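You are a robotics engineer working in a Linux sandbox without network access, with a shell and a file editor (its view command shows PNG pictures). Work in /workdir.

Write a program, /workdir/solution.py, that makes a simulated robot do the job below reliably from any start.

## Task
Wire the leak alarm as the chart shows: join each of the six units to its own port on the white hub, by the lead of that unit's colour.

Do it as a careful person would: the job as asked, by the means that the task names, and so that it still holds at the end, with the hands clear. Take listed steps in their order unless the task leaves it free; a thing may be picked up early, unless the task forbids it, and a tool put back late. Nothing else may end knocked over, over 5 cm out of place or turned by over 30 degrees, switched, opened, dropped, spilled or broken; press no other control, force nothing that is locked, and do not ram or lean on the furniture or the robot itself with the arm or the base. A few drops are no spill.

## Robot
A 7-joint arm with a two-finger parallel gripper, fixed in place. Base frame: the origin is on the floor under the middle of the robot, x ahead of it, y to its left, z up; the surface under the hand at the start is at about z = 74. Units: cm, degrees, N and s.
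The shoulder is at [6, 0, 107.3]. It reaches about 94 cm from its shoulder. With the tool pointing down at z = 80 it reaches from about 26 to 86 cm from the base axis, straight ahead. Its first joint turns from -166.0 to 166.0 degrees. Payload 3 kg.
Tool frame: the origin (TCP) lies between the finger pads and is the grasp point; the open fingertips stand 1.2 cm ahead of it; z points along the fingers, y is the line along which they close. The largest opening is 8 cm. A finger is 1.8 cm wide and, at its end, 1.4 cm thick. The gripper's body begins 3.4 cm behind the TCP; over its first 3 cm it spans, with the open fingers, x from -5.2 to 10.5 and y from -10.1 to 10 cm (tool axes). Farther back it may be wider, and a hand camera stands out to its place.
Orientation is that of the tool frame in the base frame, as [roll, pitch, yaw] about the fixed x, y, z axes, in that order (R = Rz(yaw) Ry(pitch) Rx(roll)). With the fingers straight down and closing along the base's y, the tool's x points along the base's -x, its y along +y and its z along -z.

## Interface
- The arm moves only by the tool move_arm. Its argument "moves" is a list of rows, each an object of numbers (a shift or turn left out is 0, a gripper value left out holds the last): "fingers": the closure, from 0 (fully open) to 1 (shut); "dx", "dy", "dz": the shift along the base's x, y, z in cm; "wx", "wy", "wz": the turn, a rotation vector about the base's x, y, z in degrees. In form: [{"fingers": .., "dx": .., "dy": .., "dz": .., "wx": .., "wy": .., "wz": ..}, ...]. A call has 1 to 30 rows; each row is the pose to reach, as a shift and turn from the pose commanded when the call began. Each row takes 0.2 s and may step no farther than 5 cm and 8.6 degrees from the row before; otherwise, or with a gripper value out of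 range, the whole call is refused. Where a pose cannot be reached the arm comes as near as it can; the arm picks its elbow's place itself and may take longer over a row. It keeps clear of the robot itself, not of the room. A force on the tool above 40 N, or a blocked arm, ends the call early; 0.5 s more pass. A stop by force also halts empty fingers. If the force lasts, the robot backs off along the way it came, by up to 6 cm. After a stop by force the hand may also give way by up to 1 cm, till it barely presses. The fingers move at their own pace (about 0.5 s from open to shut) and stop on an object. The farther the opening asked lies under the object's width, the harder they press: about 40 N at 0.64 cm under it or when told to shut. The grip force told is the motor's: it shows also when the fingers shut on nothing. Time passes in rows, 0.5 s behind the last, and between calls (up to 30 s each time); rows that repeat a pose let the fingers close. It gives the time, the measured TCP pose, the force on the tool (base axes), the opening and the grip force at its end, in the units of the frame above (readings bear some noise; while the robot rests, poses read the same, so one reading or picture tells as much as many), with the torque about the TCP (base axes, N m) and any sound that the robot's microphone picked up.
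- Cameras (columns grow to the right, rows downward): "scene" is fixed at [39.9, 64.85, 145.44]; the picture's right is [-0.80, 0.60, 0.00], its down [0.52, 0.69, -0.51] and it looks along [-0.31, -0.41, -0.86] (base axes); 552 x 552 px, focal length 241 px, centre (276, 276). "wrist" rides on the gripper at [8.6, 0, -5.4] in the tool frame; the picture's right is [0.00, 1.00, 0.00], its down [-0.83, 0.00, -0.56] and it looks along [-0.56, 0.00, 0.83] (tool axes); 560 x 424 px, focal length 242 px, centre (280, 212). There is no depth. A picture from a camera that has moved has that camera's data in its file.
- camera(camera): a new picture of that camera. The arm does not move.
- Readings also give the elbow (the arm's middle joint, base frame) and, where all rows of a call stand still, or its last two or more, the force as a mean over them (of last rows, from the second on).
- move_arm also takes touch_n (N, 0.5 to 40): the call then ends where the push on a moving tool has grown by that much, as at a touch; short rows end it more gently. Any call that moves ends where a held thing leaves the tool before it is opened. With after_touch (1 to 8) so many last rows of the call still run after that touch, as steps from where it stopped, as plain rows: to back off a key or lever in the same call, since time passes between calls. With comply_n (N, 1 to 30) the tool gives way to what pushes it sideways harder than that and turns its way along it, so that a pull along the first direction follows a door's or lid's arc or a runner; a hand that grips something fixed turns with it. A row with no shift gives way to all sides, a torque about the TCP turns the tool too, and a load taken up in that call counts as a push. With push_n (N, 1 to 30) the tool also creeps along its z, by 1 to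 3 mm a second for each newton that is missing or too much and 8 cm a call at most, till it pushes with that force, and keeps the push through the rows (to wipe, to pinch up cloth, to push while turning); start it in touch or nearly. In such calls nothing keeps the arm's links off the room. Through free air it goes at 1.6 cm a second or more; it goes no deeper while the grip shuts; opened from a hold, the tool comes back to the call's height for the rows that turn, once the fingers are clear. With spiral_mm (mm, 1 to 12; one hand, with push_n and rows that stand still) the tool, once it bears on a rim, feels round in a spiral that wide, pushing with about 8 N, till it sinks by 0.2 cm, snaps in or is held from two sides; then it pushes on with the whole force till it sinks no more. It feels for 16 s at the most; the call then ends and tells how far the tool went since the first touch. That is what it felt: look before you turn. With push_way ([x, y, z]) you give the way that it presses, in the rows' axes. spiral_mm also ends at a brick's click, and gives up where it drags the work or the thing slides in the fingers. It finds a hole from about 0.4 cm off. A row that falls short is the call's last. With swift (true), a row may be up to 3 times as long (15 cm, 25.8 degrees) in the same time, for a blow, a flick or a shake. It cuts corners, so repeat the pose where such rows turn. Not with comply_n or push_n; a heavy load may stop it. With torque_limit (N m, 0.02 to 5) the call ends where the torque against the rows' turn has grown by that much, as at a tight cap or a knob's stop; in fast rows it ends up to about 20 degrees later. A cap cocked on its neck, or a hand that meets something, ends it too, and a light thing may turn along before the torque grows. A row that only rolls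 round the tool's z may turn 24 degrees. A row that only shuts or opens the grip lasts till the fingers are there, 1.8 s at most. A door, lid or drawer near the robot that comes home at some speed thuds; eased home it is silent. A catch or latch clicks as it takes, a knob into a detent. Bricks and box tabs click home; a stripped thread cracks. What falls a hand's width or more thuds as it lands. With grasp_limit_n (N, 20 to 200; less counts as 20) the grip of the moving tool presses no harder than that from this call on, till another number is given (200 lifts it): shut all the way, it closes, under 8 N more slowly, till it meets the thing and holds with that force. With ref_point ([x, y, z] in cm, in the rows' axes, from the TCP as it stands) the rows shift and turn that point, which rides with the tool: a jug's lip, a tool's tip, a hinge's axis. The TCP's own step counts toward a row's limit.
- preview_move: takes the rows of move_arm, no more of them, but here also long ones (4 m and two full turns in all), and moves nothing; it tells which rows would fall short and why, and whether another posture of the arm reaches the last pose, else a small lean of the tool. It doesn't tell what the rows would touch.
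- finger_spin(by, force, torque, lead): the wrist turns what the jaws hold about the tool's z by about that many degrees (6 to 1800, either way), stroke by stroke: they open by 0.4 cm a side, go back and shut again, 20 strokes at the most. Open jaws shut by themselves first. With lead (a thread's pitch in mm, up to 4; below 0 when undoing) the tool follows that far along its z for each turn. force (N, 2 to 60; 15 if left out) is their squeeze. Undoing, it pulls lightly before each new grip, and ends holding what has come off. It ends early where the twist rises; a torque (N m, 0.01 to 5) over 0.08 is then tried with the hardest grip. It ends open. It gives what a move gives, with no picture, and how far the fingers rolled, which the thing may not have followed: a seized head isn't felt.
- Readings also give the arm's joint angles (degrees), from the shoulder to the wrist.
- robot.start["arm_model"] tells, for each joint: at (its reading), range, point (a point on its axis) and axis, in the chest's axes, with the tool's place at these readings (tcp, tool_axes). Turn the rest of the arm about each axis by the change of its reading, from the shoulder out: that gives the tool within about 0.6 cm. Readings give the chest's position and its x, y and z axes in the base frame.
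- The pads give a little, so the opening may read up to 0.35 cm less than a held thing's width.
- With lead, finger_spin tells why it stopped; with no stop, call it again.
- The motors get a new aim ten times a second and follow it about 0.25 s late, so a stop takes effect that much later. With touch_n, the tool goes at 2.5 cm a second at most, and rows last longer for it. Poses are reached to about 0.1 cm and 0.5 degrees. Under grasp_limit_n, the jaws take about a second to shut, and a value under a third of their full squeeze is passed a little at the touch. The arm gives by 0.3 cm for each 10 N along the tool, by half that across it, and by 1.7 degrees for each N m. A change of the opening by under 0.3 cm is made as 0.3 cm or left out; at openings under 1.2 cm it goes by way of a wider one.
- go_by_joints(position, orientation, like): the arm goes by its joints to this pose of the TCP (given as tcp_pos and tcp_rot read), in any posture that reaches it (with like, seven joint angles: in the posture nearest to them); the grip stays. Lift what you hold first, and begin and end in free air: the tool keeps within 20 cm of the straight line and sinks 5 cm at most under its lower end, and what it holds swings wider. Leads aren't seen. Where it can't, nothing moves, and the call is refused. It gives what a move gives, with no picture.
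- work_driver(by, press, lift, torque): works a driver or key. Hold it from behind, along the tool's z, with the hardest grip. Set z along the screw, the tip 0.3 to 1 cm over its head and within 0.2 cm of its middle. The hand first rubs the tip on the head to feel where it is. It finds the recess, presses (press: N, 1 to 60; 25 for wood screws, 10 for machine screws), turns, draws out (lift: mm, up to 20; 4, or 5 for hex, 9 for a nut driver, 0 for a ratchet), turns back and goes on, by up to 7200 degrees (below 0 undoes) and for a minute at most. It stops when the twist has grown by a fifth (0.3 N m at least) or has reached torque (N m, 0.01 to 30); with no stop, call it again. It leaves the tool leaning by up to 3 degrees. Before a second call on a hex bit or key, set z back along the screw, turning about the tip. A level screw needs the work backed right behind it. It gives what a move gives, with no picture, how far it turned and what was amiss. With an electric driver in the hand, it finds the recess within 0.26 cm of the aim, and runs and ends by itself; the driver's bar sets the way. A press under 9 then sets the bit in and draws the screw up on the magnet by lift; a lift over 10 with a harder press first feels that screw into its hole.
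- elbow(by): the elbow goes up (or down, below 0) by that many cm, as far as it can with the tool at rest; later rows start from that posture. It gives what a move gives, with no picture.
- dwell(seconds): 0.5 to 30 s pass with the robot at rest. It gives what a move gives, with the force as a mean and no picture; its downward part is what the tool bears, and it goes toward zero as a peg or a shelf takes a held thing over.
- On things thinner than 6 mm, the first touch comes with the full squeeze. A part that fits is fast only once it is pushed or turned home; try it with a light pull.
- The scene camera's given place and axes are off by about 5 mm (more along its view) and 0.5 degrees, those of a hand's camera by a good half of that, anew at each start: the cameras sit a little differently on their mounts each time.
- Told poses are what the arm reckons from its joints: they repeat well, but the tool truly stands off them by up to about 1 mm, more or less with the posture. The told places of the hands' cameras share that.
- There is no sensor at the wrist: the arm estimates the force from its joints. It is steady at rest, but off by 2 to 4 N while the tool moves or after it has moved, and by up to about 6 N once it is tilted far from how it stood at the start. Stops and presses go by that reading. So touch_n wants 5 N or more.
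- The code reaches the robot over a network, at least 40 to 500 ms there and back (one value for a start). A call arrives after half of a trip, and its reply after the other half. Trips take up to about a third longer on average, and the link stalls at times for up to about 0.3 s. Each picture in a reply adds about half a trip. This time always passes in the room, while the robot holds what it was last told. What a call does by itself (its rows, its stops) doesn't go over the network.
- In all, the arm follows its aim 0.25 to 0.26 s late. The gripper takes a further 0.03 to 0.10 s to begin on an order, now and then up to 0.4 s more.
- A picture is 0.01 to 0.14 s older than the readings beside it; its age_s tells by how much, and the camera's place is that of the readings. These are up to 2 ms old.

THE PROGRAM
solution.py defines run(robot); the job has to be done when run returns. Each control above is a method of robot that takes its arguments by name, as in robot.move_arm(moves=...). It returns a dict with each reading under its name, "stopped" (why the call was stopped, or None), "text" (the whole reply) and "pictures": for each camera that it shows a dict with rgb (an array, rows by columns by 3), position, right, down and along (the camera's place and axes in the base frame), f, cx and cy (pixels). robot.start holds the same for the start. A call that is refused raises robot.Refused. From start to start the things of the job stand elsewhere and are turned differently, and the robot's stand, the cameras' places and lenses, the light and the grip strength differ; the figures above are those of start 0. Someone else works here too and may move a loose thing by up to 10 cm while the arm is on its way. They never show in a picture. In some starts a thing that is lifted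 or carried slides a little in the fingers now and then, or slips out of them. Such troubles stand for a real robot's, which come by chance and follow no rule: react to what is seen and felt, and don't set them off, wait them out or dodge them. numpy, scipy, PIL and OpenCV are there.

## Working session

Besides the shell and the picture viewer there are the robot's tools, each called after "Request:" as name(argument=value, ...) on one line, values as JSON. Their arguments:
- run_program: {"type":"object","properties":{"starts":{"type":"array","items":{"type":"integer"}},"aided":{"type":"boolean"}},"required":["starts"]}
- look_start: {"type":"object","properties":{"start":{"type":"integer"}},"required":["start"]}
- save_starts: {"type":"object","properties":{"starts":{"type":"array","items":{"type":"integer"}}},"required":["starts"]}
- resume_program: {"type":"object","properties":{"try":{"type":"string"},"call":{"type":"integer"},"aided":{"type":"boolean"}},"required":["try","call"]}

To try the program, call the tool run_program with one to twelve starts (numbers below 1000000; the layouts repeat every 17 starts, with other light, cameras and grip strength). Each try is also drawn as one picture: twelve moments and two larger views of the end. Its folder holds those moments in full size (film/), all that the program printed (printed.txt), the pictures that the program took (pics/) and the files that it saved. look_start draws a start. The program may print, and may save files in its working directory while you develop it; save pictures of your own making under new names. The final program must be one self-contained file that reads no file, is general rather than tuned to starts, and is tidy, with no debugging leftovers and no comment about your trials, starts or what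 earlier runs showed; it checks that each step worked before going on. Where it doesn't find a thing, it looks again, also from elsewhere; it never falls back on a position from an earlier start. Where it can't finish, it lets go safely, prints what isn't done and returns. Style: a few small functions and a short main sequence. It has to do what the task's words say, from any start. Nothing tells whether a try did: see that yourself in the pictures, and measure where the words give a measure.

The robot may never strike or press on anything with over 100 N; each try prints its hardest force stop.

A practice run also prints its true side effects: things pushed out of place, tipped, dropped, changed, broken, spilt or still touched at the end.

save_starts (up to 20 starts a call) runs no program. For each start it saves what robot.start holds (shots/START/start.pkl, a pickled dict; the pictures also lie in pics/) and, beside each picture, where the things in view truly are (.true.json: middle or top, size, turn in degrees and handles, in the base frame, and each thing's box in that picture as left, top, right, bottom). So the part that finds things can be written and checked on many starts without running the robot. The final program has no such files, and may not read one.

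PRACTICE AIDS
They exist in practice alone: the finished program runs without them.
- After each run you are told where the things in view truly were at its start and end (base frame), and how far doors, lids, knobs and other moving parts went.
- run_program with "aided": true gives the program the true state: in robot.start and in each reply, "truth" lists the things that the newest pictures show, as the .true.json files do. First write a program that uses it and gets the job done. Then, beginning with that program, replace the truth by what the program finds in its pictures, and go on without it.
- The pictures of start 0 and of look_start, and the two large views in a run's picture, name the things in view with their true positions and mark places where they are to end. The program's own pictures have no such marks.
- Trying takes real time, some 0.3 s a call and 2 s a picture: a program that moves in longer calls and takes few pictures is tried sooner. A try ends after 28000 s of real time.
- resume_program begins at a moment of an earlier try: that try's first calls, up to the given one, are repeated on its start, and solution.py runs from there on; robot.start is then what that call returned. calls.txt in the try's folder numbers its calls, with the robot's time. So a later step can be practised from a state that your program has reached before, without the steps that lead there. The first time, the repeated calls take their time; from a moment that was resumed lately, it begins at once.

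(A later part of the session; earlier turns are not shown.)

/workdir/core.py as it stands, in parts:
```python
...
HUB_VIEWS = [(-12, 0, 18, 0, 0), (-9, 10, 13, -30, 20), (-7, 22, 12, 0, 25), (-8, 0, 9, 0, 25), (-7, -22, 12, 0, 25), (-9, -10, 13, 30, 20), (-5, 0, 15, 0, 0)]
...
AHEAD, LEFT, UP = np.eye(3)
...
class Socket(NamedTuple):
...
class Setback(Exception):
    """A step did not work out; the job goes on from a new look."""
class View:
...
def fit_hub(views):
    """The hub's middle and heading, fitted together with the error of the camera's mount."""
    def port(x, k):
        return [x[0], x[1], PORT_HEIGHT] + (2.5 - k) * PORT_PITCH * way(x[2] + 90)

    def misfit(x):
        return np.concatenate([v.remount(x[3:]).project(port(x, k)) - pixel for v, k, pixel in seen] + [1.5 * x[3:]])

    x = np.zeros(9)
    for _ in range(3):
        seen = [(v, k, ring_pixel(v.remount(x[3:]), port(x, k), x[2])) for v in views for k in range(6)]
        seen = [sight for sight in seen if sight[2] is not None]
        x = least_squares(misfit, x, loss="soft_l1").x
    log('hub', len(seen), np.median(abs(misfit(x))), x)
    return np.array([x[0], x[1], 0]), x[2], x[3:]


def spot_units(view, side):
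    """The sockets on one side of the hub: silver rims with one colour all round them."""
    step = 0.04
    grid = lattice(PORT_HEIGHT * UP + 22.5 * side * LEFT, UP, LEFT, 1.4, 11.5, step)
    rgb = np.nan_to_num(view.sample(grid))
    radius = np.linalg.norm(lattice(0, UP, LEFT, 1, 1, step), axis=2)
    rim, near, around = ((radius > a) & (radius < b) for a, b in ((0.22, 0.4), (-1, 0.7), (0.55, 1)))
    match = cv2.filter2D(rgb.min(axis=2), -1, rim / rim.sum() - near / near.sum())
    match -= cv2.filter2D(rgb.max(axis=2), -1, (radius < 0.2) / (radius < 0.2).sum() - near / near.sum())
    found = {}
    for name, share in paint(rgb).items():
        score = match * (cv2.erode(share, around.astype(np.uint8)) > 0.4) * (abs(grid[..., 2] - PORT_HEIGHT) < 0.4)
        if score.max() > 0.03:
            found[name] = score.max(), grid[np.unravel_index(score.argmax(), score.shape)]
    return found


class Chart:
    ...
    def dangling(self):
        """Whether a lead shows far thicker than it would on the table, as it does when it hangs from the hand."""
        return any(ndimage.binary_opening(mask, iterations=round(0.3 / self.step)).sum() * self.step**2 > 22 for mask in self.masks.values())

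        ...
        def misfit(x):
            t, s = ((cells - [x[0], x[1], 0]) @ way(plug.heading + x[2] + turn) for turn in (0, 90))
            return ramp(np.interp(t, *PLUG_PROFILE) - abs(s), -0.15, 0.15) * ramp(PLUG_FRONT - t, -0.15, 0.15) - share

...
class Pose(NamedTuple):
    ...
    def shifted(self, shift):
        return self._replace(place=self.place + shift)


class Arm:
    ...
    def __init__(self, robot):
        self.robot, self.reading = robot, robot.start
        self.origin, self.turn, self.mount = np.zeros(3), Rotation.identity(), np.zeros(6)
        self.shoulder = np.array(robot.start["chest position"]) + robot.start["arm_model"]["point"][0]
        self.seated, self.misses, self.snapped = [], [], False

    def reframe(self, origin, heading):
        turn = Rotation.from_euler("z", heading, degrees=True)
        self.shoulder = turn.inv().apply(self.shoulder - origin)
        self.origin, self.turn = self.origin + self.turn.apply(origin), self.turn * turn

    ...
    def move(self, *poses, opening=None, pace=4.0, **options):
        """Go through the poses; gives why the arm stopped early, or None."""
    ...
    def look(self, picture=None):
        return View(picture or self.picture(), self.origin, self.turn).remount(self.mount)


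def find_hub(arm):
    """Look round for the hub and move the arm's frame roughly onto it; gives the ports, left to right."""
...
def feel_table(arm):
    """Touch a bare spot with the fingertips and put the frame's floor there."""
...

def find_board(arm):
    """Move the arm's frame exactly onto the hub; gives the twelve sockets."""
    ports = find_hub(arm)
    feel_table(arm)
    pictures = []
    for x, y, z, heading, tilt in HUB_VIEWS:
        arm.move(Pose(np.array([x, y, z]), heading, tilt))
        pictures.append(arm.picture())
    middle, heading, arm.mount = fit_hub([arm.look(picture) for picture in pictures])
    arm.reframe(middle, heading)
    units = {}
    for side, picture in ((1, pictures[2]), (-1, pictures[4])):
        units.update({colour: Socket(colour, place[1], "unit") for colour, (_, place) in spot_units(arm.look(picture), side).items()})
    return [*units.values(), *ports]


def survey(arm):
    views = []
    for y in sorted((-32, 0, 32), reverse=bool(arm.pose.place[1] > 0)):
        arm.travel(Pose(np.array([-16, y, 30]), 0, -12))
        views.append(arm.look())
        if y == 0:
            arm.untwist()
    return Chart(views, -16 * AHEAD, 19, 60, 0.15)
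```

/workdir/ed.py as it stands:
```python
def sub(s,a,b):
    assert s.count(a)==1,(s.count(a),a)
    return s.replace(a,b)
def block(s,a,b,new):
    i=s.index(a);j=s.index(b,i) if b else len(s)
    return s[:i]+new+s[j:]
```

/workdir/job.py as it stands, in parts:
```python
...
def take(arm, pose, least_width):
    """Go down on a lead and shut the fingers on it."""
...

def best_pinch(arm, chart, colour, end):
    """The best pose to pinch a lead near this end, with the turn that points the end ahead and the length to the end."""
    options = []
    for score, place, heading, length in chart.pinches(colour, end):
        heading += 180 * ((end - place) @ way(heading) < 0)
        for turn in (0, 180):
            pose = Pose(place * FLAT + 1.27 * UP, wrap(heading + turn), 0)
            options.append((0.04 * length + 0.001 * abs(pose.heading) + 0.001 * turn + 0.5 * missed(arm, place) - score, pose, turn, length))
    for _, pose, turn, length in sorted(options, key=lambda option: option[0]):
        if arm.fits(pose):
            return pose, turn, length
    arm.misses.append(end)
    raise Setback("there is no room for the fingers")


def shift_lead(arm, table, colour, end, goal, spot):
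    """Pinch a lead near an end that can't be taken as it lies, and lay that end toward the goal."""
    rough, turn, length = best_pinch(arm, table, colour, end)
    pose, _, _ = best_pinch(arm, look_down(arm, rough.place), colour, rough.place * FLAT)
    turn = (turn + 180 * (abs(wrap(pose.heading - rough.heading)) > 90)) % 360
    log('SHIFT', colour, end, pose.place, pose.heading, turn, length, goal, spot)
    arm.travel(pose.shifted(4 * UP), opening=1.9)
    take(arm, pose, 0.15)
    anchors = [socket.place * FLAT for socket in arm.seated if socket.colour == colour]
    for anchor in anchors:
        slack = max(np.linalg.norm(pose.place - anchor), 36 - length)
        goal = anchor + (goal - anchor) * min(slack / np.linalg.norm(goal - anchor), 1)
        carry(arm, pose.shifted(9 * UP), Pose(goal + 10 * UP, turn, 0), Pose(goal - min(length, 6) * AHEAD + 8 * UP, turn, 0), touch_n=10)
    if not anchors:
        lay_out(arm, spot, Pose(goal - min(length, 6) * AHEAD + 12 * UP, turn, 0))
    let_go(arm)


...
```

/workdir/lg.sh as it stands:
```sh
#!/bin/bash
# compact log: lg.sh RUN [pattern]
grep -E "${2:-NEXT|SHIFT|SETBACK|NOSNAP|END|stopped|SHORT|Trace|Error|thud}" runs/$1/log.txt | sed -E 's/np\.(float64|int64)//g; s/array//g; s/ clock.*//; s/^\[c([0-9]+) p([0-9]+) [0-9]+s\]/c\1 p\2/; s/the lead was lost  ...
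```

```bash
cd /workdir && grep -h " hub " runs/*/log.txt | cut -c1-120 | tail -14; ls runs | tail -8
```

```text
[c19 p8 30s] hub 16 0.12 [ 0.02  0.1  -0.27  0.06  0.03 -0.71  0.11 -0.11 -0.26]
[c19 p8 25s] hub 14 0.07 [-0.51  0.57 -0.01  0.18 -0.24  0.2   0.1  -0.19 -0.16]
[c19 p8 25s] hub 15 0.04 [ 0.6   0.22  0.36  0.22  0.18 -0.31 -0.02  0.31 -0.14]
[c19 p8 26s] hub 16 0.06 [ 0.46 -0.25  0.02 -0.22  0.41 -0.11  0.02  0.06  0.03]
[c21 p9 28s] hub 14 0.08 [ 0.24  0.08  0.02  0.31  0.13  0.38  0.07  0.06 -0.05]
[c19 p8 25s] hub 14 0.31 [ 0.08  0.45  0.03  0.08  0.32  0.61  0.02 -0.01 -0.02]
[c20 p8 31s] hub 16 0.08 [ 0.04  0.16 -0.35  0.15  0.03 -0.65  0.09 -0.18 -0.22]
[c20 p8 27s] hub 16 0.11 [-0.37 -0.4  -0.5  -0.03  0.12  0.43 -0.17 -0.48  0.17]
[c20 p8 25s] hub 14 0.06 [-0.47  0.61  0.04  0.14 -0.24  0.25  0.01 -0.   -0.2 ]
[c20 p8 26s] hub 14 0.10 [-0.16  0.39  0.57  0.29 -0.17 -0.24  0.02 -0.07 -0.37]
[c22 p9 31s] hub 14 0.07 [ 0.21  0.03 -0.03  0.2   0.09  0.39 -0.02  0.27  0.  ]
[c24 p10 30s] hub 14 0.07 [-0.17  0.28 -0.43  0.14 -0.01 -0.05  0.12  0.17  0.1 ]
018_start0
018_start12
018_start13
018_start4
018_start5
018_start6
019_start6
020_start0
```

```bash
cd /workdir && cat > e.py <<'EOF'
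from ed import *
c=open('core.py').read(); j=open('job.py').read()
c=sub(c,"self.step**2 > 22 for mask","self.step**2 > 32 for mask")
c=sub(c,'''    """The hub's middle and heading, fitted together with the error of the camera's mount."""''','''    """The hub's middle and heading, fitted together with the error of the camera's mount, or None if the views disagree."""''')
c=sub(c,"    return np.array([x[0], x[1], 0]), x[2], x[3:]\n","    return (np.array([x[0], x[1], 0]), x[2], x[3:]) if len(seen) > 9 and np.median(abs(misfit(x))) < 0.6 else None\n")
c=block(c,"def find_board(arm):","def survey(arm):",'''def find_board(arm):
    """Move the arm's frame exactly onto the hub; gives the twelve sockets. While one is missing, it looks from other places."""
    ports = find_hub(arm)
    feel_table(arm)
    units = {}
    for offset in (0, UP - AHEAD, LEFT + 2 * UP, -LEFT - 2 * AHEAD):
        pictures = []
        for x, y, z, heading, tilt in HUB_VIEWS:
            arm.move(Pose(np.array([x, y, z]) + offset, heading, tilt))
            pictures.append(arm.picture())
        fit = fit_hub([arm.look(picture) for picture in pictures])
        if fit:
            middle, heading, arm.mount = fit
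            arm.reframe(middle, heading)
            for side, picture in ((1, pictures[2]), (-1, pictures[4])):
                for colour, sight in spot_units(arm.look(picture), side).items():
                    units[colour] = max(sight, units.get(colour, sight))
        if len(units) == len(ports):
            return [Socket(colour, y, "unit") for colour, (_, y) in units.items()] + ports
    raise Setback("the sockets were not all found")


''')
c=sub(c,'''    """The sockets on one side of the hub: silver rims with one colour all round them."""''','''    """The sockets on one side of the hub, silver rims with one colour all round them: by colour, how clear and at which y."""''')
c=sub(c,"found[name] = score.max(), grid[np.unravel_index(score.argmax(), score.shape)]","found[name] = score.max(), grid[..., 1].flat[score.argmax()]")
c=sub(c,"self.seated, self.misses, self.snapped = [], [], False","self.seated, self.misses, self.shifted, self.snapped = [], [], [], False")
j=sub(j,'''def best_pinch(arm, chart, colour, end):
    """The best pose to pinch a lead near this end, with the turn that points the end ahead and the length to the end."""''','''def best_pinch(arm, chart, colour, end, wanted=0):
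    """The best pose to pinch a lead about so far from this end, with the turn that points the end ahead and the length to the end."""''')
j=sub(j,"options.append((0.04 * length + 0.001","options.append((0.04 * abs(length - wanted) + 0.001")
j=sub(j,"    rough, turn, length = best_pinch(arm, table, colour, end)\n","    rough, turn, length = best_pinch(arm, table, colour, end, 6 * (arm.shifted.count(colour) % 3))\n")
j=sub(j,"    take(arm, pose, 0.15)\n","    take(arm, pose, 0.15)\n    arm.shifted.append(colour)\n")
open('core.py','w').write(c); open('job.py','w').write(j)
EOF
python e.py && cat core.py job.py dev.py > solution.py && python -c "import solution"
```

```text
(no output)
```

Request:
run_program(starts=[0,35,25,9,10,11], aided=true)

```text
start 0: the program ran to its end; ended at 1309 s after 474 calls; force stops 0; side effects: none; picture: runs/021_start0/film.png
truly, at the start (base frame, cm): blue lead middle [33.4, 37.2, 74.5]; blue plug middle [38.7, 49.3, 74.6], turned -37.0 degrees; blue plug middle [42.4, 47.0, 74.6], turned -39.0 degrees; green lead middle [17.6, 42.3, 74.2]; green plug middle [26.3, 52.2, 74.6], turned -47.0 degrees; green plug middle [29.0, 48.9, 74.6], turned -45.0 degrees; yellow lead middle [60.7, 6.9, 74.2]; yellow plug middle [62.9, 20.0, 74.6], turned -19.0 degrees; yellow plug middle [67.1, 18.5, 74.6], turned -19.0 degrees; red lead middle [37.6, 36.5, 74.3]; red plug middle [48.3, 44.1, 74.6], turned -60.0 degrees; red plug middle [49.8, 40.1, 74.6], turned -61.0 degrees; purple lead middle [23.9, 50.3, 74.2]; purple plug middle [30.8, 60.8, 74.6], turned -49.0 degrees; purple plug middle [34.5, 58.3, 74.6], turned -42.0 degrees; black lead middle [44.9, 23.7, 74.2]
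truly, at the end (base frame, cm): blue lead middle [35.0, 50.6, 76.8]; blue plug middle [52.2, 47.1, 78.8], turned -45.0 degrees; blue plug middle [32.0, 67.3, 78.8], turned -45.0 degrees; green lead middle [35.3, 47.7, 76.4]; green plug middle [48.3, 51.1, 78.8], turned 135.0 degrees; green plug middle [37.3, 62.0, 78.8], turned -45.0 degrees; yellow lead middle [37.4, 44.3, 75.8]; yellow plug middle [42.5, 56.7, 78.8], turned -45.0 degrees; yellow plug middle [50.2, 49.1, 78.8], turned -46.0 degrees; red lead middle [54.2, 29.0, 76.2]; red plug middle [56.0, 43.0, 78.7], turned -48.0 degrees; red plug middle [63.6, 35.3, 78.8], turned 135.0 degrees; purple lead middle [55.5, 26.5, 75.9]; purple plug middle [58.0, 41.0, 78.7], turned -45.0 degrees; purple plug middle [69.0, 30.1, 78.8], turned -45.0 degrees; black lead middle [57.6, 27.7, 75.9]

start 35: the program ran to its end; ended at 1697 s after 665 calls; force stops 0; side effects: none; picture: runs/021_start35/film.png
truly, at the start (base frame, cm): blue lead middle [34.0, 42.8, 74.2]; blue plug middle [41.7, 53.7, 74.6], turned -45.0 degrees; blue plug middle [44.8, 50.6, 74.6], turned -45.0 degrees; green lead middle [12.1, 55.0, 74.4]; green plug middle [12.7, 68.3, 74.6], turned -16.0 degrees; green plug middle [16.8, 67.3, 74.6], turned -11.0 degrees; yellow lead middle [56.6, 12.6, 74.2]; yellow plug middle [57.3, 25.9, 74.6], turned -13.0 degrees; yellow plug middle [61.6, 24.9, 74.6], turned -13.0 degrees; red lead middle [39.8, 28.7, 74.2]; red plug middle [45.2, 40.6, 74.6], turned -34.0 degrees; red plug middle [48.9, 38.1, 74.6], turned -34.0 degrees; purple lead middle [13.1, 53.5, 74.4]; purple plug middle [23.6, 60.5, 74.6], turned -72.0 degrees; purple plug middle [26.2, 56.5, 74.6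], turned -69.0 degrees; black lead middle [48.7, 24.3, 74.2]
truly, at the end (base frame, cm): blue lead middle [27.8, 58.0, 75.8]; blue plug middle [45.2, 54.1, 78.8], turned 135.0 degrees; blue plug middle [24.9, 74.4, 78.8], turned -45.0 degrees; green lead middle [28.8, 54.7, 76.0]; green plug middle [30.2, 69.1, 78.8], turned -33.0 degrees; green plug middle [41.2, 58.2, 78.8], turned -45.0 degrees; yellow lead middle [30.6, 53.5, 76.5]; yellow plug middle [43.2, 56.1, 78.8], turned -44.0 degrees; yellow plug middle [35.5, 63.8, 78.8], turned -45.0 degrees; red lead middle [44.5, 37.4, 75.6]; red plug middle [49.0, 50.0, 78.8], turned -42.0 degrees; red plug middle [56.6, 42.4, 78.8], turned -45.0 degrees; purple lead middle [48.9, 35.4, 76.2]; purple plug middle [50.9, 48.1, 78.8], turned -45.0 degrees; purple plug middle [61.9, 37.1, 78.8], turned -45.0 degrees; black lead middle [51.6, 36.2, 76.6]

start 25: the program ran to its end; ended at 3953 s after 1260 calls; force stops 1, the hardest at 40 N; side effects: none; picture: runs/021_start25/film.png
truly, at the start (base frame, cm): blue lead middle [24.9, 43.2, 74.2]; blue plug middle [32.2, 54.3, 74.6], turned -43.0 degrees; blue plug middle [35.4, 51.3, 74.6], turned -43.0 degrees; green lead middle [3.9, 70.7, 74.2]; green plug middle [16.0, 75.9, 74.6], turned -76.0 degrees; green plug middle [17.1, 71.7, 74.6], turned -76.0 degrees; yellow lead middle [62.4, 15.7, 74.2]; yellow plug middle [61.6, 28.9, 74.6], turned -6.0 degrees; yellow plug middle [66.0, 28.4, 74.6], turned -6.0 degrees; red lead middle [34.8, 33.6, 74.2]; red plug middle [40.2, 45.4, 74.6], turned -34.0 degrees; red plug middle [43.9, 42.9, 74.6], turned -34.0 degrees; purple lead middle [15.1, 49.3, 74.2]; purple plug middle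 [23.4, 59.4, 74.6], turned -49.0 degrees; purple plug middle [26.2, 56.0, 74.6], turned -49.0 degrees; black lead middle [44.0, 22.5, 74.2]
truly, at the end (base frame, cm): blue lead middle [53.9, 6.1, 74.7]; blue plug middle [62.4, 14.4, 74.9], turned -55.0 degrees; blue plug middle [51.4, 19.0, 74.6], turned 24.0 degrees; green lead middle [-10.9, 70.0, 74.3]; green plug middle [-1.4, 79.5, 74.8], turned -59.0 degrees; green plug middle [3.1, 71.4, 74.6], turned -67.0 degrees; yellow lead middle [62.4, 15.7, 74.2]; yellow plug middle [61.7, 28.9, 74.6], turned -5.0 degrees; yellow plug middle [66.0, 28.4, 74.6], turned -6.0 degrees; red lead middle [56.5, 6.6, 74.3]; red plug middle [62.8, 17.8, 74.8], turned -53.0 degrees; red plug middle [69.9, 11.2, 74.6], turned -56.0 degrees; purple lead middle [-1.7, 67.4, 74.5]; purple plug middle [11.0, 64.8, 74.6], turned -105.0 degrees; purple plug middle [5.9, 77.8, 74.9], turned -40.0 degrees; black lead middle [43.2, 29.0, 75.4]
Not done: the yellow lead is not in its unit.
Not done: the green lead is not in its unit.
Not done: the blue lead is not in its unit.
Not done: the black lead is not in its unit.
Not done: the red lead is not in its unit.
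Not done: the purple lead is not in its unit.
Not done: the green lead is not in its port.
Not done: the yellow lead is not in its port.
Not done: the blue lead is not in its port.
Not done: the black lead is not in its port.
Not done: the red lead is not in its port.
Not done: the purple lead is not in its port.

start 9: the program ran to its end; ended at 1483 s after 504 calls; force stops 1, the hardest at 40 N; side effects: none; picture: runs/021_start9/film.png
truly, at the start (base frame, cm): blue lead middle [21.3, 47.5, 74.2]; blue plug middle [30.8, 57.0, 74.6], turned -54.0 degrees; blue plug middle [33.1, 53.2, 74.6], turned -54.0 degrees; green lead middle [-0.4, 58.0, 74.2]; green plug middle [7.4, 68.7, 74.6], turned -46.0 degrees; green plug middle [10.5, 65.6, 74.6], turned -46.0 degrees; yellow lead middle [36.0, 17.7, 74.2]; yellow plug middle [44.9, 27.5, 74.6], turned -52.0 degrees; yellow plug middle [47.6, 24.0, 74.6], turned -52.0 degrees; red lead middle [19.5, 39.7, 74.3]; red plug middle [30.4, 45.0, 74.6], turned -76.0 degrees; red plug middle [33.2, 41.9, 74.6], turned -76.0 degrees; purple lead middle [11.2, 57.8, 74.2]; purple plug middle [17.0, 69.5, 74.6], turned -36.0 degrees; purple plug middle [20.6, 66.9, 74.6], turned -36.0 degrees; black lead middle [35.0, 35.3, 74.2]
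truly, at the end (base frame, cm): blue lead middle [17.0, 60.5, 76.0]; blue plug middle [14.3, 77.9, 78.8], turned -45.0 degrees; blue plug middle [34.5, 57.7, 78.8], turned -46.0 degrees; green lead middle [17.3, 58.1, 76.5]; green plug middle [30.6, 61.7, 78.8], turned 135.0 degrees; green plug middle [19.6, 72.6, 78.8], turned -45.0 degrees; yellow lead middle [20.0, 56.0, 77.1]; yellow plug middle [24.9, 67.3, 78.8], turned -45.0 degrees; yellow plug middle [32.6, 59.7, 78.8], turned 135.0 degrees; red lead middle [34.0, 40.6, 75.9]; red plug middle [38.4, 53.5, 78.8], turned -42.0 degrees; red plug middle [46.0, 46.0, 78.8], turned -45.0 degrees; purple lead middle [37.0, 38.6, 75.9]; purple plug middle [51.3, 40.7, 78.8], turned -45.0 degrees; purple plug middle [40.3, 51.6, 78.8], turned 135.0 degrees; black lead middle [39.4, 38.3, 76.5]

start 10: the program ran to its end; ended at 1265 s after 466 calls; force stops 0; side effects: none; picture: runs/021_start10/film.png
truly, at the start (base frame, cm): blue lead middle [32.9, 31.1, 74.2]; blue plug middle [36.0, 44.0, 74.6], turned -23.0 degrees; blue plug middle [40.0, 42.3, 74.6], turned -23.0 degrees; green lead middle [9.4, 44.4, 74.2]; yellow lead middle [57.0, -3.0, 74.2]; yellow plug middle [58.1, 10.2, 74.6], turned -14.0 degrees; yellow plug middle [62.4, 9.1, 74.6], turned -14.0 degrees; red lead middle [47.8, 20.8, 74.2]; red plug middle [52.3, 33.0, 74.6], turned -29.0 degrees; red plug middle [56.1, 30.9, 74.6], turned -29.0 degrees; purple lead middle [18.6, 42.8, 74.2]; purple plug middle [26.4, 53.1, 74.6], turned -47.0 degrees; purple plug middle [29.5, 49.9, 74.6], turned -47.0 degrees; black lead middle [55.7, 14.0, 74.2]; black plug middle [62.1, 25.3, 74.6], turned -39.0 degrees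; black plug middle [65.5, 22.5, 74.6], turned -39.0 degrees
truly, at the end (base frame, cm): blue lead middle [32.8, 47.7, 76.7]; blue plug middle [28.5, 63.8, 78.8], turned -44.0 degrees; blue plug middle [48.7, 43.6, 78.8], turned -45.0 degrees; green lead middle [30.5, 44.7, 75.8]; green plug middle [33.8, 58.5, 78.8], turned -45.0 degrees; green plug middle [44.7, 47.5, 78.8], turned -45.0 degrees; yellow lead middle [32.9, 42.4, 75.6]; yellow plug middle [39.1, 53.2, 78.8], turned -45.0 degrees; yellow plug middle [46.7, 45.6, 78.8], turned -46.0 degrees; red lead middle [48.2, 26.7, 75.7]; red plug middle [52.4, 39.5, 78.8], turned -47.0 degrees; red plug middle [60.1, 31.8, 78.8], turned -45.0 degrees; purple lead middle [51.9, 23.1, 76.1]; purple plug middle [54.5, 37.4, 78.8], turned -44.0 degrees; purple plug middle [65.4, 26.5, 78.8], turned -45.0 degrees; black lead middle [55.0, 25.5, 76.5]

start 11: the program ran to its end; ended at 2714 s after 1030 calls; force stops 0; side effects: none; picture: runs/021_start11/film.png
truly, at the start (base frame, cm): blue lead middle [32.7, 37.2, 74.2]; blue plug middle [38.7, 49.0, 74.6], turned -37.0 degrees; blue plug middle [42.3, 46.4, 74.6], turned -37.0 degrees; green lead middle [11.6, 55.8, 74.2]; green plug middle [23.3, 62.0, 74.6], turned -72.0 degrees; green plug middle [24.6, 57.8, 74.6], turned -72.0 degrees; yellow lead middle [57.4, 9.1, 74.4]; yellow plug middle [69.0, 15.9, 74.6], turned -65.0 degrees; yellow plug middle [69.9, 12.3, 74.6], turned -66.0 degrees; red lead middle [46.2, 22.5, 74.2]; red plug middle [52.2, 34.1, 74.6], turned -37.0 degrees; red plug middle [55.7, 31.4, 74.6], turned -37.0 degrees; purple lead middle [23.6, 43.4, 74.2]; purple plug middle [29.0, 55.3, 74.6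], turned -34.0 degrees; purple plug middle [32.7, 52.8, 74.6], turned -34.0 degrees; black lead middle [59.5, 13.8, 74.2]
truly, at the end (base frame, cm): blue lead middle [35.8, 48.1, 76.2]; blue plug middle [41.7, 42.7, 74.9], turned 79.0 degrees; blue plug middle [32.0, 67.3, 78.8], turned -44.0 degrees; green lead middle [45.5, 50.8, 78.0]; green plug middle [48.2, 51.1, 78.8], turned -45.0 degrees; green plug middle [37.3, 62.0, 78.8], turned -45.0 degrees; yellow lead middle [57.4, 9.1, 74.4]; yellow plug middle [69.0, 15.9, 74.6], turned -65.0 degrees; yellow plug middle [69.9, 12.3, 74.6], turned -66.0 degrees; red lead middle [52.5, 30.6, 75.8]; red plug middle [63.7, 35.4, 78.8], turned -45.0 degrees; red plug middle [56.0, 43.0, 78.8], turned -45.0 degrees; purple lead middle [5.3, 61.0, 74.4]; purple plug middle [17.7, 63.2, 74.6], turned -86.0 degrees; black lead middle [59.5, 13.8, 74.2]; black plug middle [62.0, 26.7, 74.6], turned -22.0 degrees
Not done: the yellow lead is not in its unit.
Not done: the black lead is not in its unit.
Not done: the purple lead is not in its unit.
Not done: the yellow lead is not in its port.
Not done: the blue lead is not in its port.
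Not done: the black lead is not in its port.
Not done: the purple lead is not in its port.
```

```bash
cd /workdir; ./lg.sh 021_start25 'NEXT|SHIFT|SHED|SETBACK|NOSNAP|END|stopped|SHORT|thud|REPRESS|REFUSED| hub | table' 150 | head -70
```

```text
c5 p1 table [-9.5 21.5 1.5] [43.5 57.9 74. ] [0.0, -0.7, -0.3]
c20 p8 hub 14 0.0 [-0.4 -0.1 0.1 -0.2 -0.1 1.0 0.0 -0.0 -0.1]
c27 p11 NEXT red PARK <[-10.7 -6.4] h10 L1.2> [-15.1 -42.1] [-13. -52.6]
c51 p16 NEXT blue PARK <[-10.4 5.5] h0 L1.1> [-18.2 -44.2] [-20.3 -33.7]
c75 p21 NEXT black unit <[-12.2 -19.8] h30 L1.0> [-12. -27.1] [-16.1 -2.2]
c96 p25 NOSNAP
c111 p28 NEXT green PARK <[-6.5 32.4] h-30 L1.1> [-17.2 47.1] [-17.2 36.6]
c135 p33 NEXT black unit <[-12.8 -26.7] h0 L1.1> [-12. -27.1] [-16.1 -2.2]
c155 p37 NOSNAP
c170 p40 NEXT black unit <[-12.4 -26.7] h0 L1.0> [-12. -27.1] [-16.1 -2.2]
c190 p44 NOSNAP
c205 p47 NEXT black unit <[-15.8 -1.8] h60 L1.0> [-12. -27.1] [-16.1 -2.2]
c225 p51 NOSNAP
c240 p54 NEXT black unit <[-12.5 -26.4] h-40 L1.1> [-12. -27.1] [-16.1 -2.2]
c260 p58 NOSNAP
c275 p61 NEXT black unit <[-11.6 -25.9] h-50 L1.1> [-12. -27.1] [-16.1 -2.2]
c295 p65 NOSNAP
c310 p68 NEXT black unit <[-12.4 -26.4] h-30 L1.1> [-12. -27.1] [-16.1 -2.2]
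c331 p72 NOSNAP
c346 p75 NEXT black unit <[-11.8 -25.9] h-50 L1.1> [-12. -27.1] [-16.1 -2.2]
c366 p79 NOSNAP
c381 p82 NEXT black unit <[-12.2 -26.7] h-40 L1.1> [-12. -27.1] [-16.1 -2.2]
c401 p86 NOSNAP
c416 p89 NEXT black unit <[-17.3 -0.4] h100 L1.1> [-12. -27.1] [-16.1 -2.2]
c437 p93 NOSNAP
c452 p96 NEXT black unit <[-13.1 -26.5] h-20 L1.1> [-12. -27.1] [-16.1 -2.2]
c472 p100 NOSNAP
c487 p103 NEXT black unit <[-12.5 -26.5] h0 L1.0> [-12. -27.1] [-16.1 -2.2]
c507 p107 NOSNAP
c522 p110 NEXT black unit <[-16.1 -8.2] h70 L1.0> [-12. -27.1] [-16.1 -2.2]
c543 p114 NOSNAP
c558 p117 NEXT black unit <[-12.4 -26.2] h-30 L1.1> [-12. -27.1] [-16.1 -2.2]
c578 p121 NOSNAP
c593 p124 NEXT black unit <[-11.9 -26.2] h-30 L1.1> [-12. -27.1] [-16.1 -2.2]
c613 p128 NOSNAP
c628 p131 NEXT black unit <[-11.9 -26.1] h-30 L1.1> [-12. -27.1] [-16.1 -2.2]
c649 p135 NOSNAP
c664 p138 NEXT black unit <[-16.1 -0.3] h70 L1.0> [-12. -27.1] [-16.1 -2.2]
c682 p141 . push_home the tool went since the first touch: [0.0, 0.7, 0.3] stopped in row 6: the force on the tool passed its limit at 40 N (the readi
c684 p142 NOSNAP
c699 p145 NEXT black unit <[-12.7 -26.5] h-30 L1.1> [-12. -27.1] [-16.1 -2.2]
c719 p149 NOSNAP
c734 p152 NEXT black unit <[-18.1 0.9] h60 L1.0> [-12. -27.1] [-16.1 -2.2]
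c754 p156 NOSNAP
c769 p159 NEXT black unit <[-11.3 -27.] h-20 L1.1> [-12. -27.1] [-16.1 -2.2]
c789 p163 NOSNAP
c804 p166 NEXT black unit <[-12.1 -26.7] h-30 L1.1> [-12. -27.1] [-16.1 -2.2]
c825 p170 NOSNAP
c840 p173 NEXT black unit <[-15.5 -7.3] h90 L1.1> [-12. -27.1] [-16.1 -2.2]
c861 p177 NOSNAP
c876 p180 NEXT black unit <[-12.2 -27.1] h-10 L1.1> [-12. -27.1] [-16.1 -2.2]
c897 p184 NOSNAP
c912 p187 NEXT black unit <[-12.2 -26.7] h0 L1.1> [-12. -27.1] [-16.1 -2.2]
c933 p191 NOSNAP
c948 p194 NEXT black unit <[-13. -26.5] h0 L1.1> [-12. -27.1] [-16.1 -2.2]
c969 p198 NOSNAP
c984 p201 NEXT black unit <[-16.1 -3.3] h70 L1.1> [-12. -27.1] [-16.1 -2.2]
c1005 p205 NOSNAP
c1020 p208 NEXT black unit <[-16.4 -4.8] h110 L1.1> [-12. -27.1] [-16.1 -2.2]
c1041 p212 NOSNAP
c1056 p215 NEXT black unit <[-13. -27.] h0 L1.0> [-12. -27.1] [-16.1 -2.2]
c1076 p219 NOSNAP
c1091 p222 NEXT black unit <[-12.5 -26.5] h0 L1.1> [-12. -27.1] [-16.1 -2.2]
c1112 p226 NOSNAP
c1127 p229 NEXT black unit <[-12.4 -26.7] h0 L1.1> [-12. -27.1] [-16.1 -2.2]
c1148 p233 NOSNAP
c1163 p236 NEXT black unit <[-17.2 -1.2] h40 L1.1> [-12. -27.1] [-16.1 -2.2]
c1184 p240 NOSNAP
c1193 p240 SHORT [-16. -32. 30. 0. -12.] [-0.0 5.6 -4.3 -0.0 37.5 ] [-13.7, 18.5, 50.8, 110.8, 162.9, -32.8, -180.2]
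c1195 p241 SHORT [-16. 0. 30. 0. -12.] [ -0.1 -26.2 -4.2 -0.0 37.6 ] [-13.9, 18.1, 51.1, 111.1, 163.2, -32.8, -180.2]
```

```bash
cd /workdir && ./lg.sh 021_start11 'NEXT|SHIFT|SHED|SETBACK|NOSNAP|END|SHORT|thud|REPRESS|REFUSED| hub | table' 130 | head -70
```

```text
c5 p1 table [-16.0 -0.4 1.5 ] [54.4 47.1 74. ] [2.0, -1.1, 1.2]
c20 p8 hub 14 0.0 [-0.3 0.2 -0.0 -0.1 -0.1 -0.0 0.1 0.0 -0.1]
c27 p11 NEXT red unit <[-10.3 -7.8] h10 L1.1> [-12. -14.9] [-16.1 -4.3]
c55 p17 NEXT red port <[-16.9 -3.9] h100 L1.1> [-12. -4.2] [-16.1 -4.3]
c80 p23 NEXT blue PARK <[-8.9 7.9] h10 L1.1> [-16.1 53.4 ] [-16.1 42.9 ]
c104 p28 NEXT green PARK <[-11.2 32.4] h-30 L1.0> [-16.1 -53.7 ] [-16.1 -43.2 ]
c128 p33 NEXT purple PARK <[-10.9 19.2] h10 L1.1> [-13. 47.1] [-13. 36.6]
c152 p38 NEXT green unit <[-17.8 -42.7] h50 L1.1> [-12. 22.4] [-16.1 7.2 ]
c180 p44 NEXT green port <[-16.6 8.7] h-100 L1.0> [-12. 7.] [-16.1 7.2 ]
c205 p50 NEXT blue unit <[-15.4 53.4] h10 L1.0> [-12. 29.9] [-16.1 5.1 ]
c234 p56 NEXT blue port <[-14.9 6.9] h-40 L1.1> [-12. 1.4] [-16.1 5.1 ]
c249 p60 NOSNAP <[-1.2 1.2 5.2] h168 L56.0>
c264 p63 NEXT blue port <[-11.2 5.2] h0 L1.1> [-12. 1.4] [-16.1 5.1 ]
c279 p67 NOSNAP <[-1.8 1.2 4.2] h163 L12.0>
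c294 p70 NEXT blue port <[-12.4 5.4] h0 L1.1> [-12. 1.4] [-16.1 5.1 ]
c309 p74 NOSNAP <[-1.8 1.2 4.2] h163 L11.0>
c324 p77 NEXT blue port <[-12.4 5.2] h0 L1.1> [-12. 1.4] [-16.1 5.1 ]
c339 p81 NOSNAP <[-1.8 1.2 4.2] h165 L11.0>
c354 p84 NEXT blue port <[-12.5 5.2] h0 L1.1> [-12. 1.4] [-16.1 5.1 ]
c369 p88 NOSNAP <[-1.8 1.2 4.3] h167 L10.0>
c384 p91 NEXT blue port <[-12.2 5.2] h0 L1.1> [-12. 1.4] [-16.1 5.1 ]
c399 p95 NOSNAP <[-2.0 1.0 4.8] h148 L32.0>
c414 p98 NEXT blue port <[-12.1 5.2] h0 L1.1> [-12. 1.4] [-16.1 5.1 ]
c429 p102 NOSNAP <[-1.8 1.2 4.3] h167 L10.0>
c444 p105 NEXT blue port <[-12.4 5.2] h0 L1.1> [-12. 1.4] [-16.1 5.1 ]
c459 p109 NOSNAP <[-2.0 1. 4.7] h152 L30.0>
c474 p112 NEXT blue port <[-12.2 5.2] h0 L1.1> [-12. 1.4] [-16.1 5.1 ]
c489 p116 NOSNAP <[-1.7 1.2 4.4] h171 L7.0>
c504 p119 NEXT blue port <[-12.2 5.2] h0 L1.1> [-12. 1.4] [-16.1 5.1 ]
c519 p123 NOSNAP <[-1.8 1.2 4.2] h165 L13.0>
c534 p126 NEXT blue port <[-12.4 5.2] h0 L1.1> [-12. 1.4] [-16.1 5.1 ]
c549 p130 NOSNAP <[-1.8 0.9 4.7] h145 L41.0>
c564 p133 NEXT blue port <[-12.1 5.1] h0 L1.1> [-12. 1.4] [-16.1 5.1 ]
c579 p137 NOSNAP <[-1.5 0.9 4.9] h142 L50.0>
c594 p140 NEXT blue port <[-11.9 5.1] h0 L1.1> [-12. 1.4] [-16.1 5.1 ]
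c609 p144 NOSNAP <[-1.2 0.8 5.0] h107 L59.0>
c624 p147 NEXT blue port <[-10.9 5.5] h10 L1.1> [-12. 1.4] [-16.1 5.1 ]
c639 p151 NOSNAP <[-0.8 1.6 5.0] h106 L70.0>
c654 p154 NEXT blue port <[-9.5 7.3] h30 L1.1> [-12. 1.4] [-16.1 5.1 ]
c669 p158 NOSNAP <[-1.1 1.1 5.1] h107 L63.0>
c684 p161 NEXT blue port <[-10.1 6.4] h20 L1.0> [-12. 1.4] [-16.1 5.1 ]
c699 p165 NOSNAP <[-1.0 0.8 4.9] h106 L66.0>
c714 p168 NEXT blue port <[-9.8 7.0] h30 L1.1> [-12. 1.4] [-16.1 5.1 ]
c729 p172 NOSNAP <[-1.2 0.8 5.0] h107 L59.0>
c744 p175 NEXT blue port <[-11.2 6.6] h20 L1.0> [-12. 1.4] [-16.1 5.1 ]
c759 p179 NOSNAP <[-1.1 0.9 4.9] h106 L64.0>
c774 p182 NEXT blue port <[-10.6 6.6] h20 L1.0> [-12. 1.4] [-16.1 5.1 ]
c791 p186 NOSNAP <[-0.7 0.9 4.3] h107 L72.0>
c806 p189 NEXT blue port <[-9.7 7.5] h30 L1.1> [-12. 1.4] [-16.1 5.1 ]
c821 p193 NOSNAP <[-0.8 0.8 4.9] h105 L71.0>
c836 p196 NEXT blue port <[-9.5 7.5] h30 L1.1> [-12. 1.4] [-16.1 5.1 ]
c853 p200 NOSNAP <[-0.7 0.7 5.0] h107 L71.0>
c868 p203 NEXT blue port <[-10.1 7.3] h30 L1.1> [-12. 1.4] [-16.1 5.1 ]
c885 p207 NOSNAP <[-0.8 1.8 5.0] h76 L77.0>
c900 p210 NEXT blue port <[-13.3 3.] h-130 L1.0> [-12. 1.4] [-16.1 5.1 ]
c904 p212 SHIFT blue [-13.2 3.0] [-13.0 3.2 1.2] -120 180 0 [-16.1 5.1 0. ] [-16.1 5.1 0. ]
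c923 p215 NEXT blue port <[-16.7 6.7] h170 L1.0> [-12. 1.4] [-16.1 5.1 ]
c927 p217 SHIFT blue [-16.6 6.5] [-15.6 6.2 1.2] 165 0 0 [-16.1 5.1 0. ] [-16.1 5.1 0. ]
c945 p220 NEXT blue port <[-15.7 4.9] h50 L1.0> [-12. 1.4] [-16.1 5.1 ]
c949 p222 SHIFT blue [-15.7 4.7] [-18.8 16.6 1.2] 75 180 12 [-16.1 5.1 0. ] [-16.1 5.1 0. ]
c954 p222 SETBACK stopped in row 19: the force on the tool changed by as much as was asked[-13.9 11.5 10.0]
c967 p225 NEXT blue port <[-17.2 8.1] h80 L1.0> [-12. 1.4] [-16.1 5.1 ]
c971 p227 SHIFT blue [-17.2 7.9] [-18.3 10.8 1.2] -90 0 3 [-16.1 5.1 0. ] [-16.1 5.1 0. ]
c974 p227 SETBACK the fingers did not close on the lead [-18.2 10.7 1.6]
c985 p230 NEXT blue port <[-17.0 8.1] h80 L1.0> [-12. 1.4] [-16.1 5.1 ]
c989 p232 SHIFT blue [-17.0 7.8] [-19.9 14.9 1.2] -45 0 6 [-16.1 5.1 0. ] [-16.1 5.1 0. ]
c994 p232 SETBACK stopped in row 8: the force on the tool changed by as much as was asked[-17.4 9.1 10.1]
c1007 p235 NEXT blue port <[-13.6 5.4] h100 L1.1> [-12. 1.4] [-16.1 5.1 ]
c1011 p237 SHIFT blue [-13.7 5.3] [-17.0 9.9 1.2] 135 180 6 [-16.1 5.1 0. ] [-16.1 5.1 0. ]
c1016 p237 SETBACK stopped in row 12: the force on the tool changed by as much as was asked[-16.0 5.9 10.0]
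```

```bash
cd /workdir && cat pv.py sv.py dat.py | head -70; python pv.py 021_start25 2 1 3 5; cp v/a.png v/b.png; python pv.py 021_start11 3 0.9 55 57 58 59 60 61
```

```text
from dat import *
run=sys.argv[1];sc=float(sys.argv[3])
tile([label(cv2.resize(view(rec(run,int(i))).raw[::-1,::-1],None,fx=sc,fy=sc,interpolation=cv2.INTER_AREA),i) for i in sys.argv[4:]],int(sys.argv[2]))
from dat import *
ims=[]
for a in sys.argv[1:]:
    r,_,sel=a.partition(':'); S=surveys(r)
    ims+=[S[int(i)] for i in sel.split(',')] if sel else S
tile(ims,min(3,len(ims)))
import pickle,glob,numpy as np,cv2,sys
from core import *
np.set_printoptions(precision=2,suppress=True,linewidth=200)
def rec(run,i): return pickle.load(open(f'runs/{run}/p{i:03d}.pkl','rb'))
def view(r):
    pic=dict(r['pic']);pic['rgb']=cv2.imdecode(pic['rgb'],1)
    v=View(pic,r['origin'],Rotation.from_quat(r['turn'])).remount(r['mount']);v.raw=pic['rgb'][:,:,::-1].copy();v.rec=r
    return v
def recs(run): return [pickle.load(open(f,'rb')) for f in sorted(glob.glob(f'runs/{run}/p[0-9][0-9][0-9].pkl'))]
def u8(im): return np.nan_to_num(im*150).clip(0,255).astype(np.uint8)[:,:,::-1]
COL=dict(red=(0,0,255),yellow=(0,220,255),green=(0,180,0),blue=(255,90,0),purple=(200,0,160),black=(0,0,0))
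def shares_img(sh):
    im=np.full(sh['red'].shape+(3,),255.)
    for k,s in sh.items(): im=im*(1-s[...,None])+s[...,None]*np.array(COL[k])
    return im.astype(np.uint8)
def label(im,t):
    im=np.ascontiguousarray(im);cv2.putText(im,str(t),(4,16),0,.55,(255,0,255),2);return im
def tile(ims,c,out='v/a.png'):
    ims=list(ims)
    while len(ims)%c: ims.append(ims[0]*0)
    cv2.imwrite(out,np.vstack([np.hstack(ims[i:i+c]) for i in range(0,len(ims),c)]))
def surveys(run,step=.2):
    R=recs(run);idx=[i for i,r in enumerate(R) if r['tag'].startswith('survey')];out=[]
    for k in range(0,len(idx)-2,3):
        V=[view(R[i]) for i in idx[k:k+3]]
        g=lattice(-15*AHEAD+.5*UP,AHEAD,LEFT,22,56,step)
        L=np.array([v.sample(g) for v in V]);d=np.array([np.linalg.norm(g-v.place,axis=2) for v in V])+1e3*np.isnan(L[...,0])
        out.append(label(u8(np.take_along_axis(L,d.argmin(0)[None,...,None],0)[0])[::-1,::-1],f'{run[4:]} p{idx[k]}'))
    return out

import core
core.log=lambda *a:None
def survey_chart(run,k):
    R=recs(run);idx=[i for i,r in enumerate(R) if r['tag'].startswith('survey')]
    return Chart([view(R[i]) for i in idx[3*k:3*k+3]],-16*AHEAD,19,60,.15)
```

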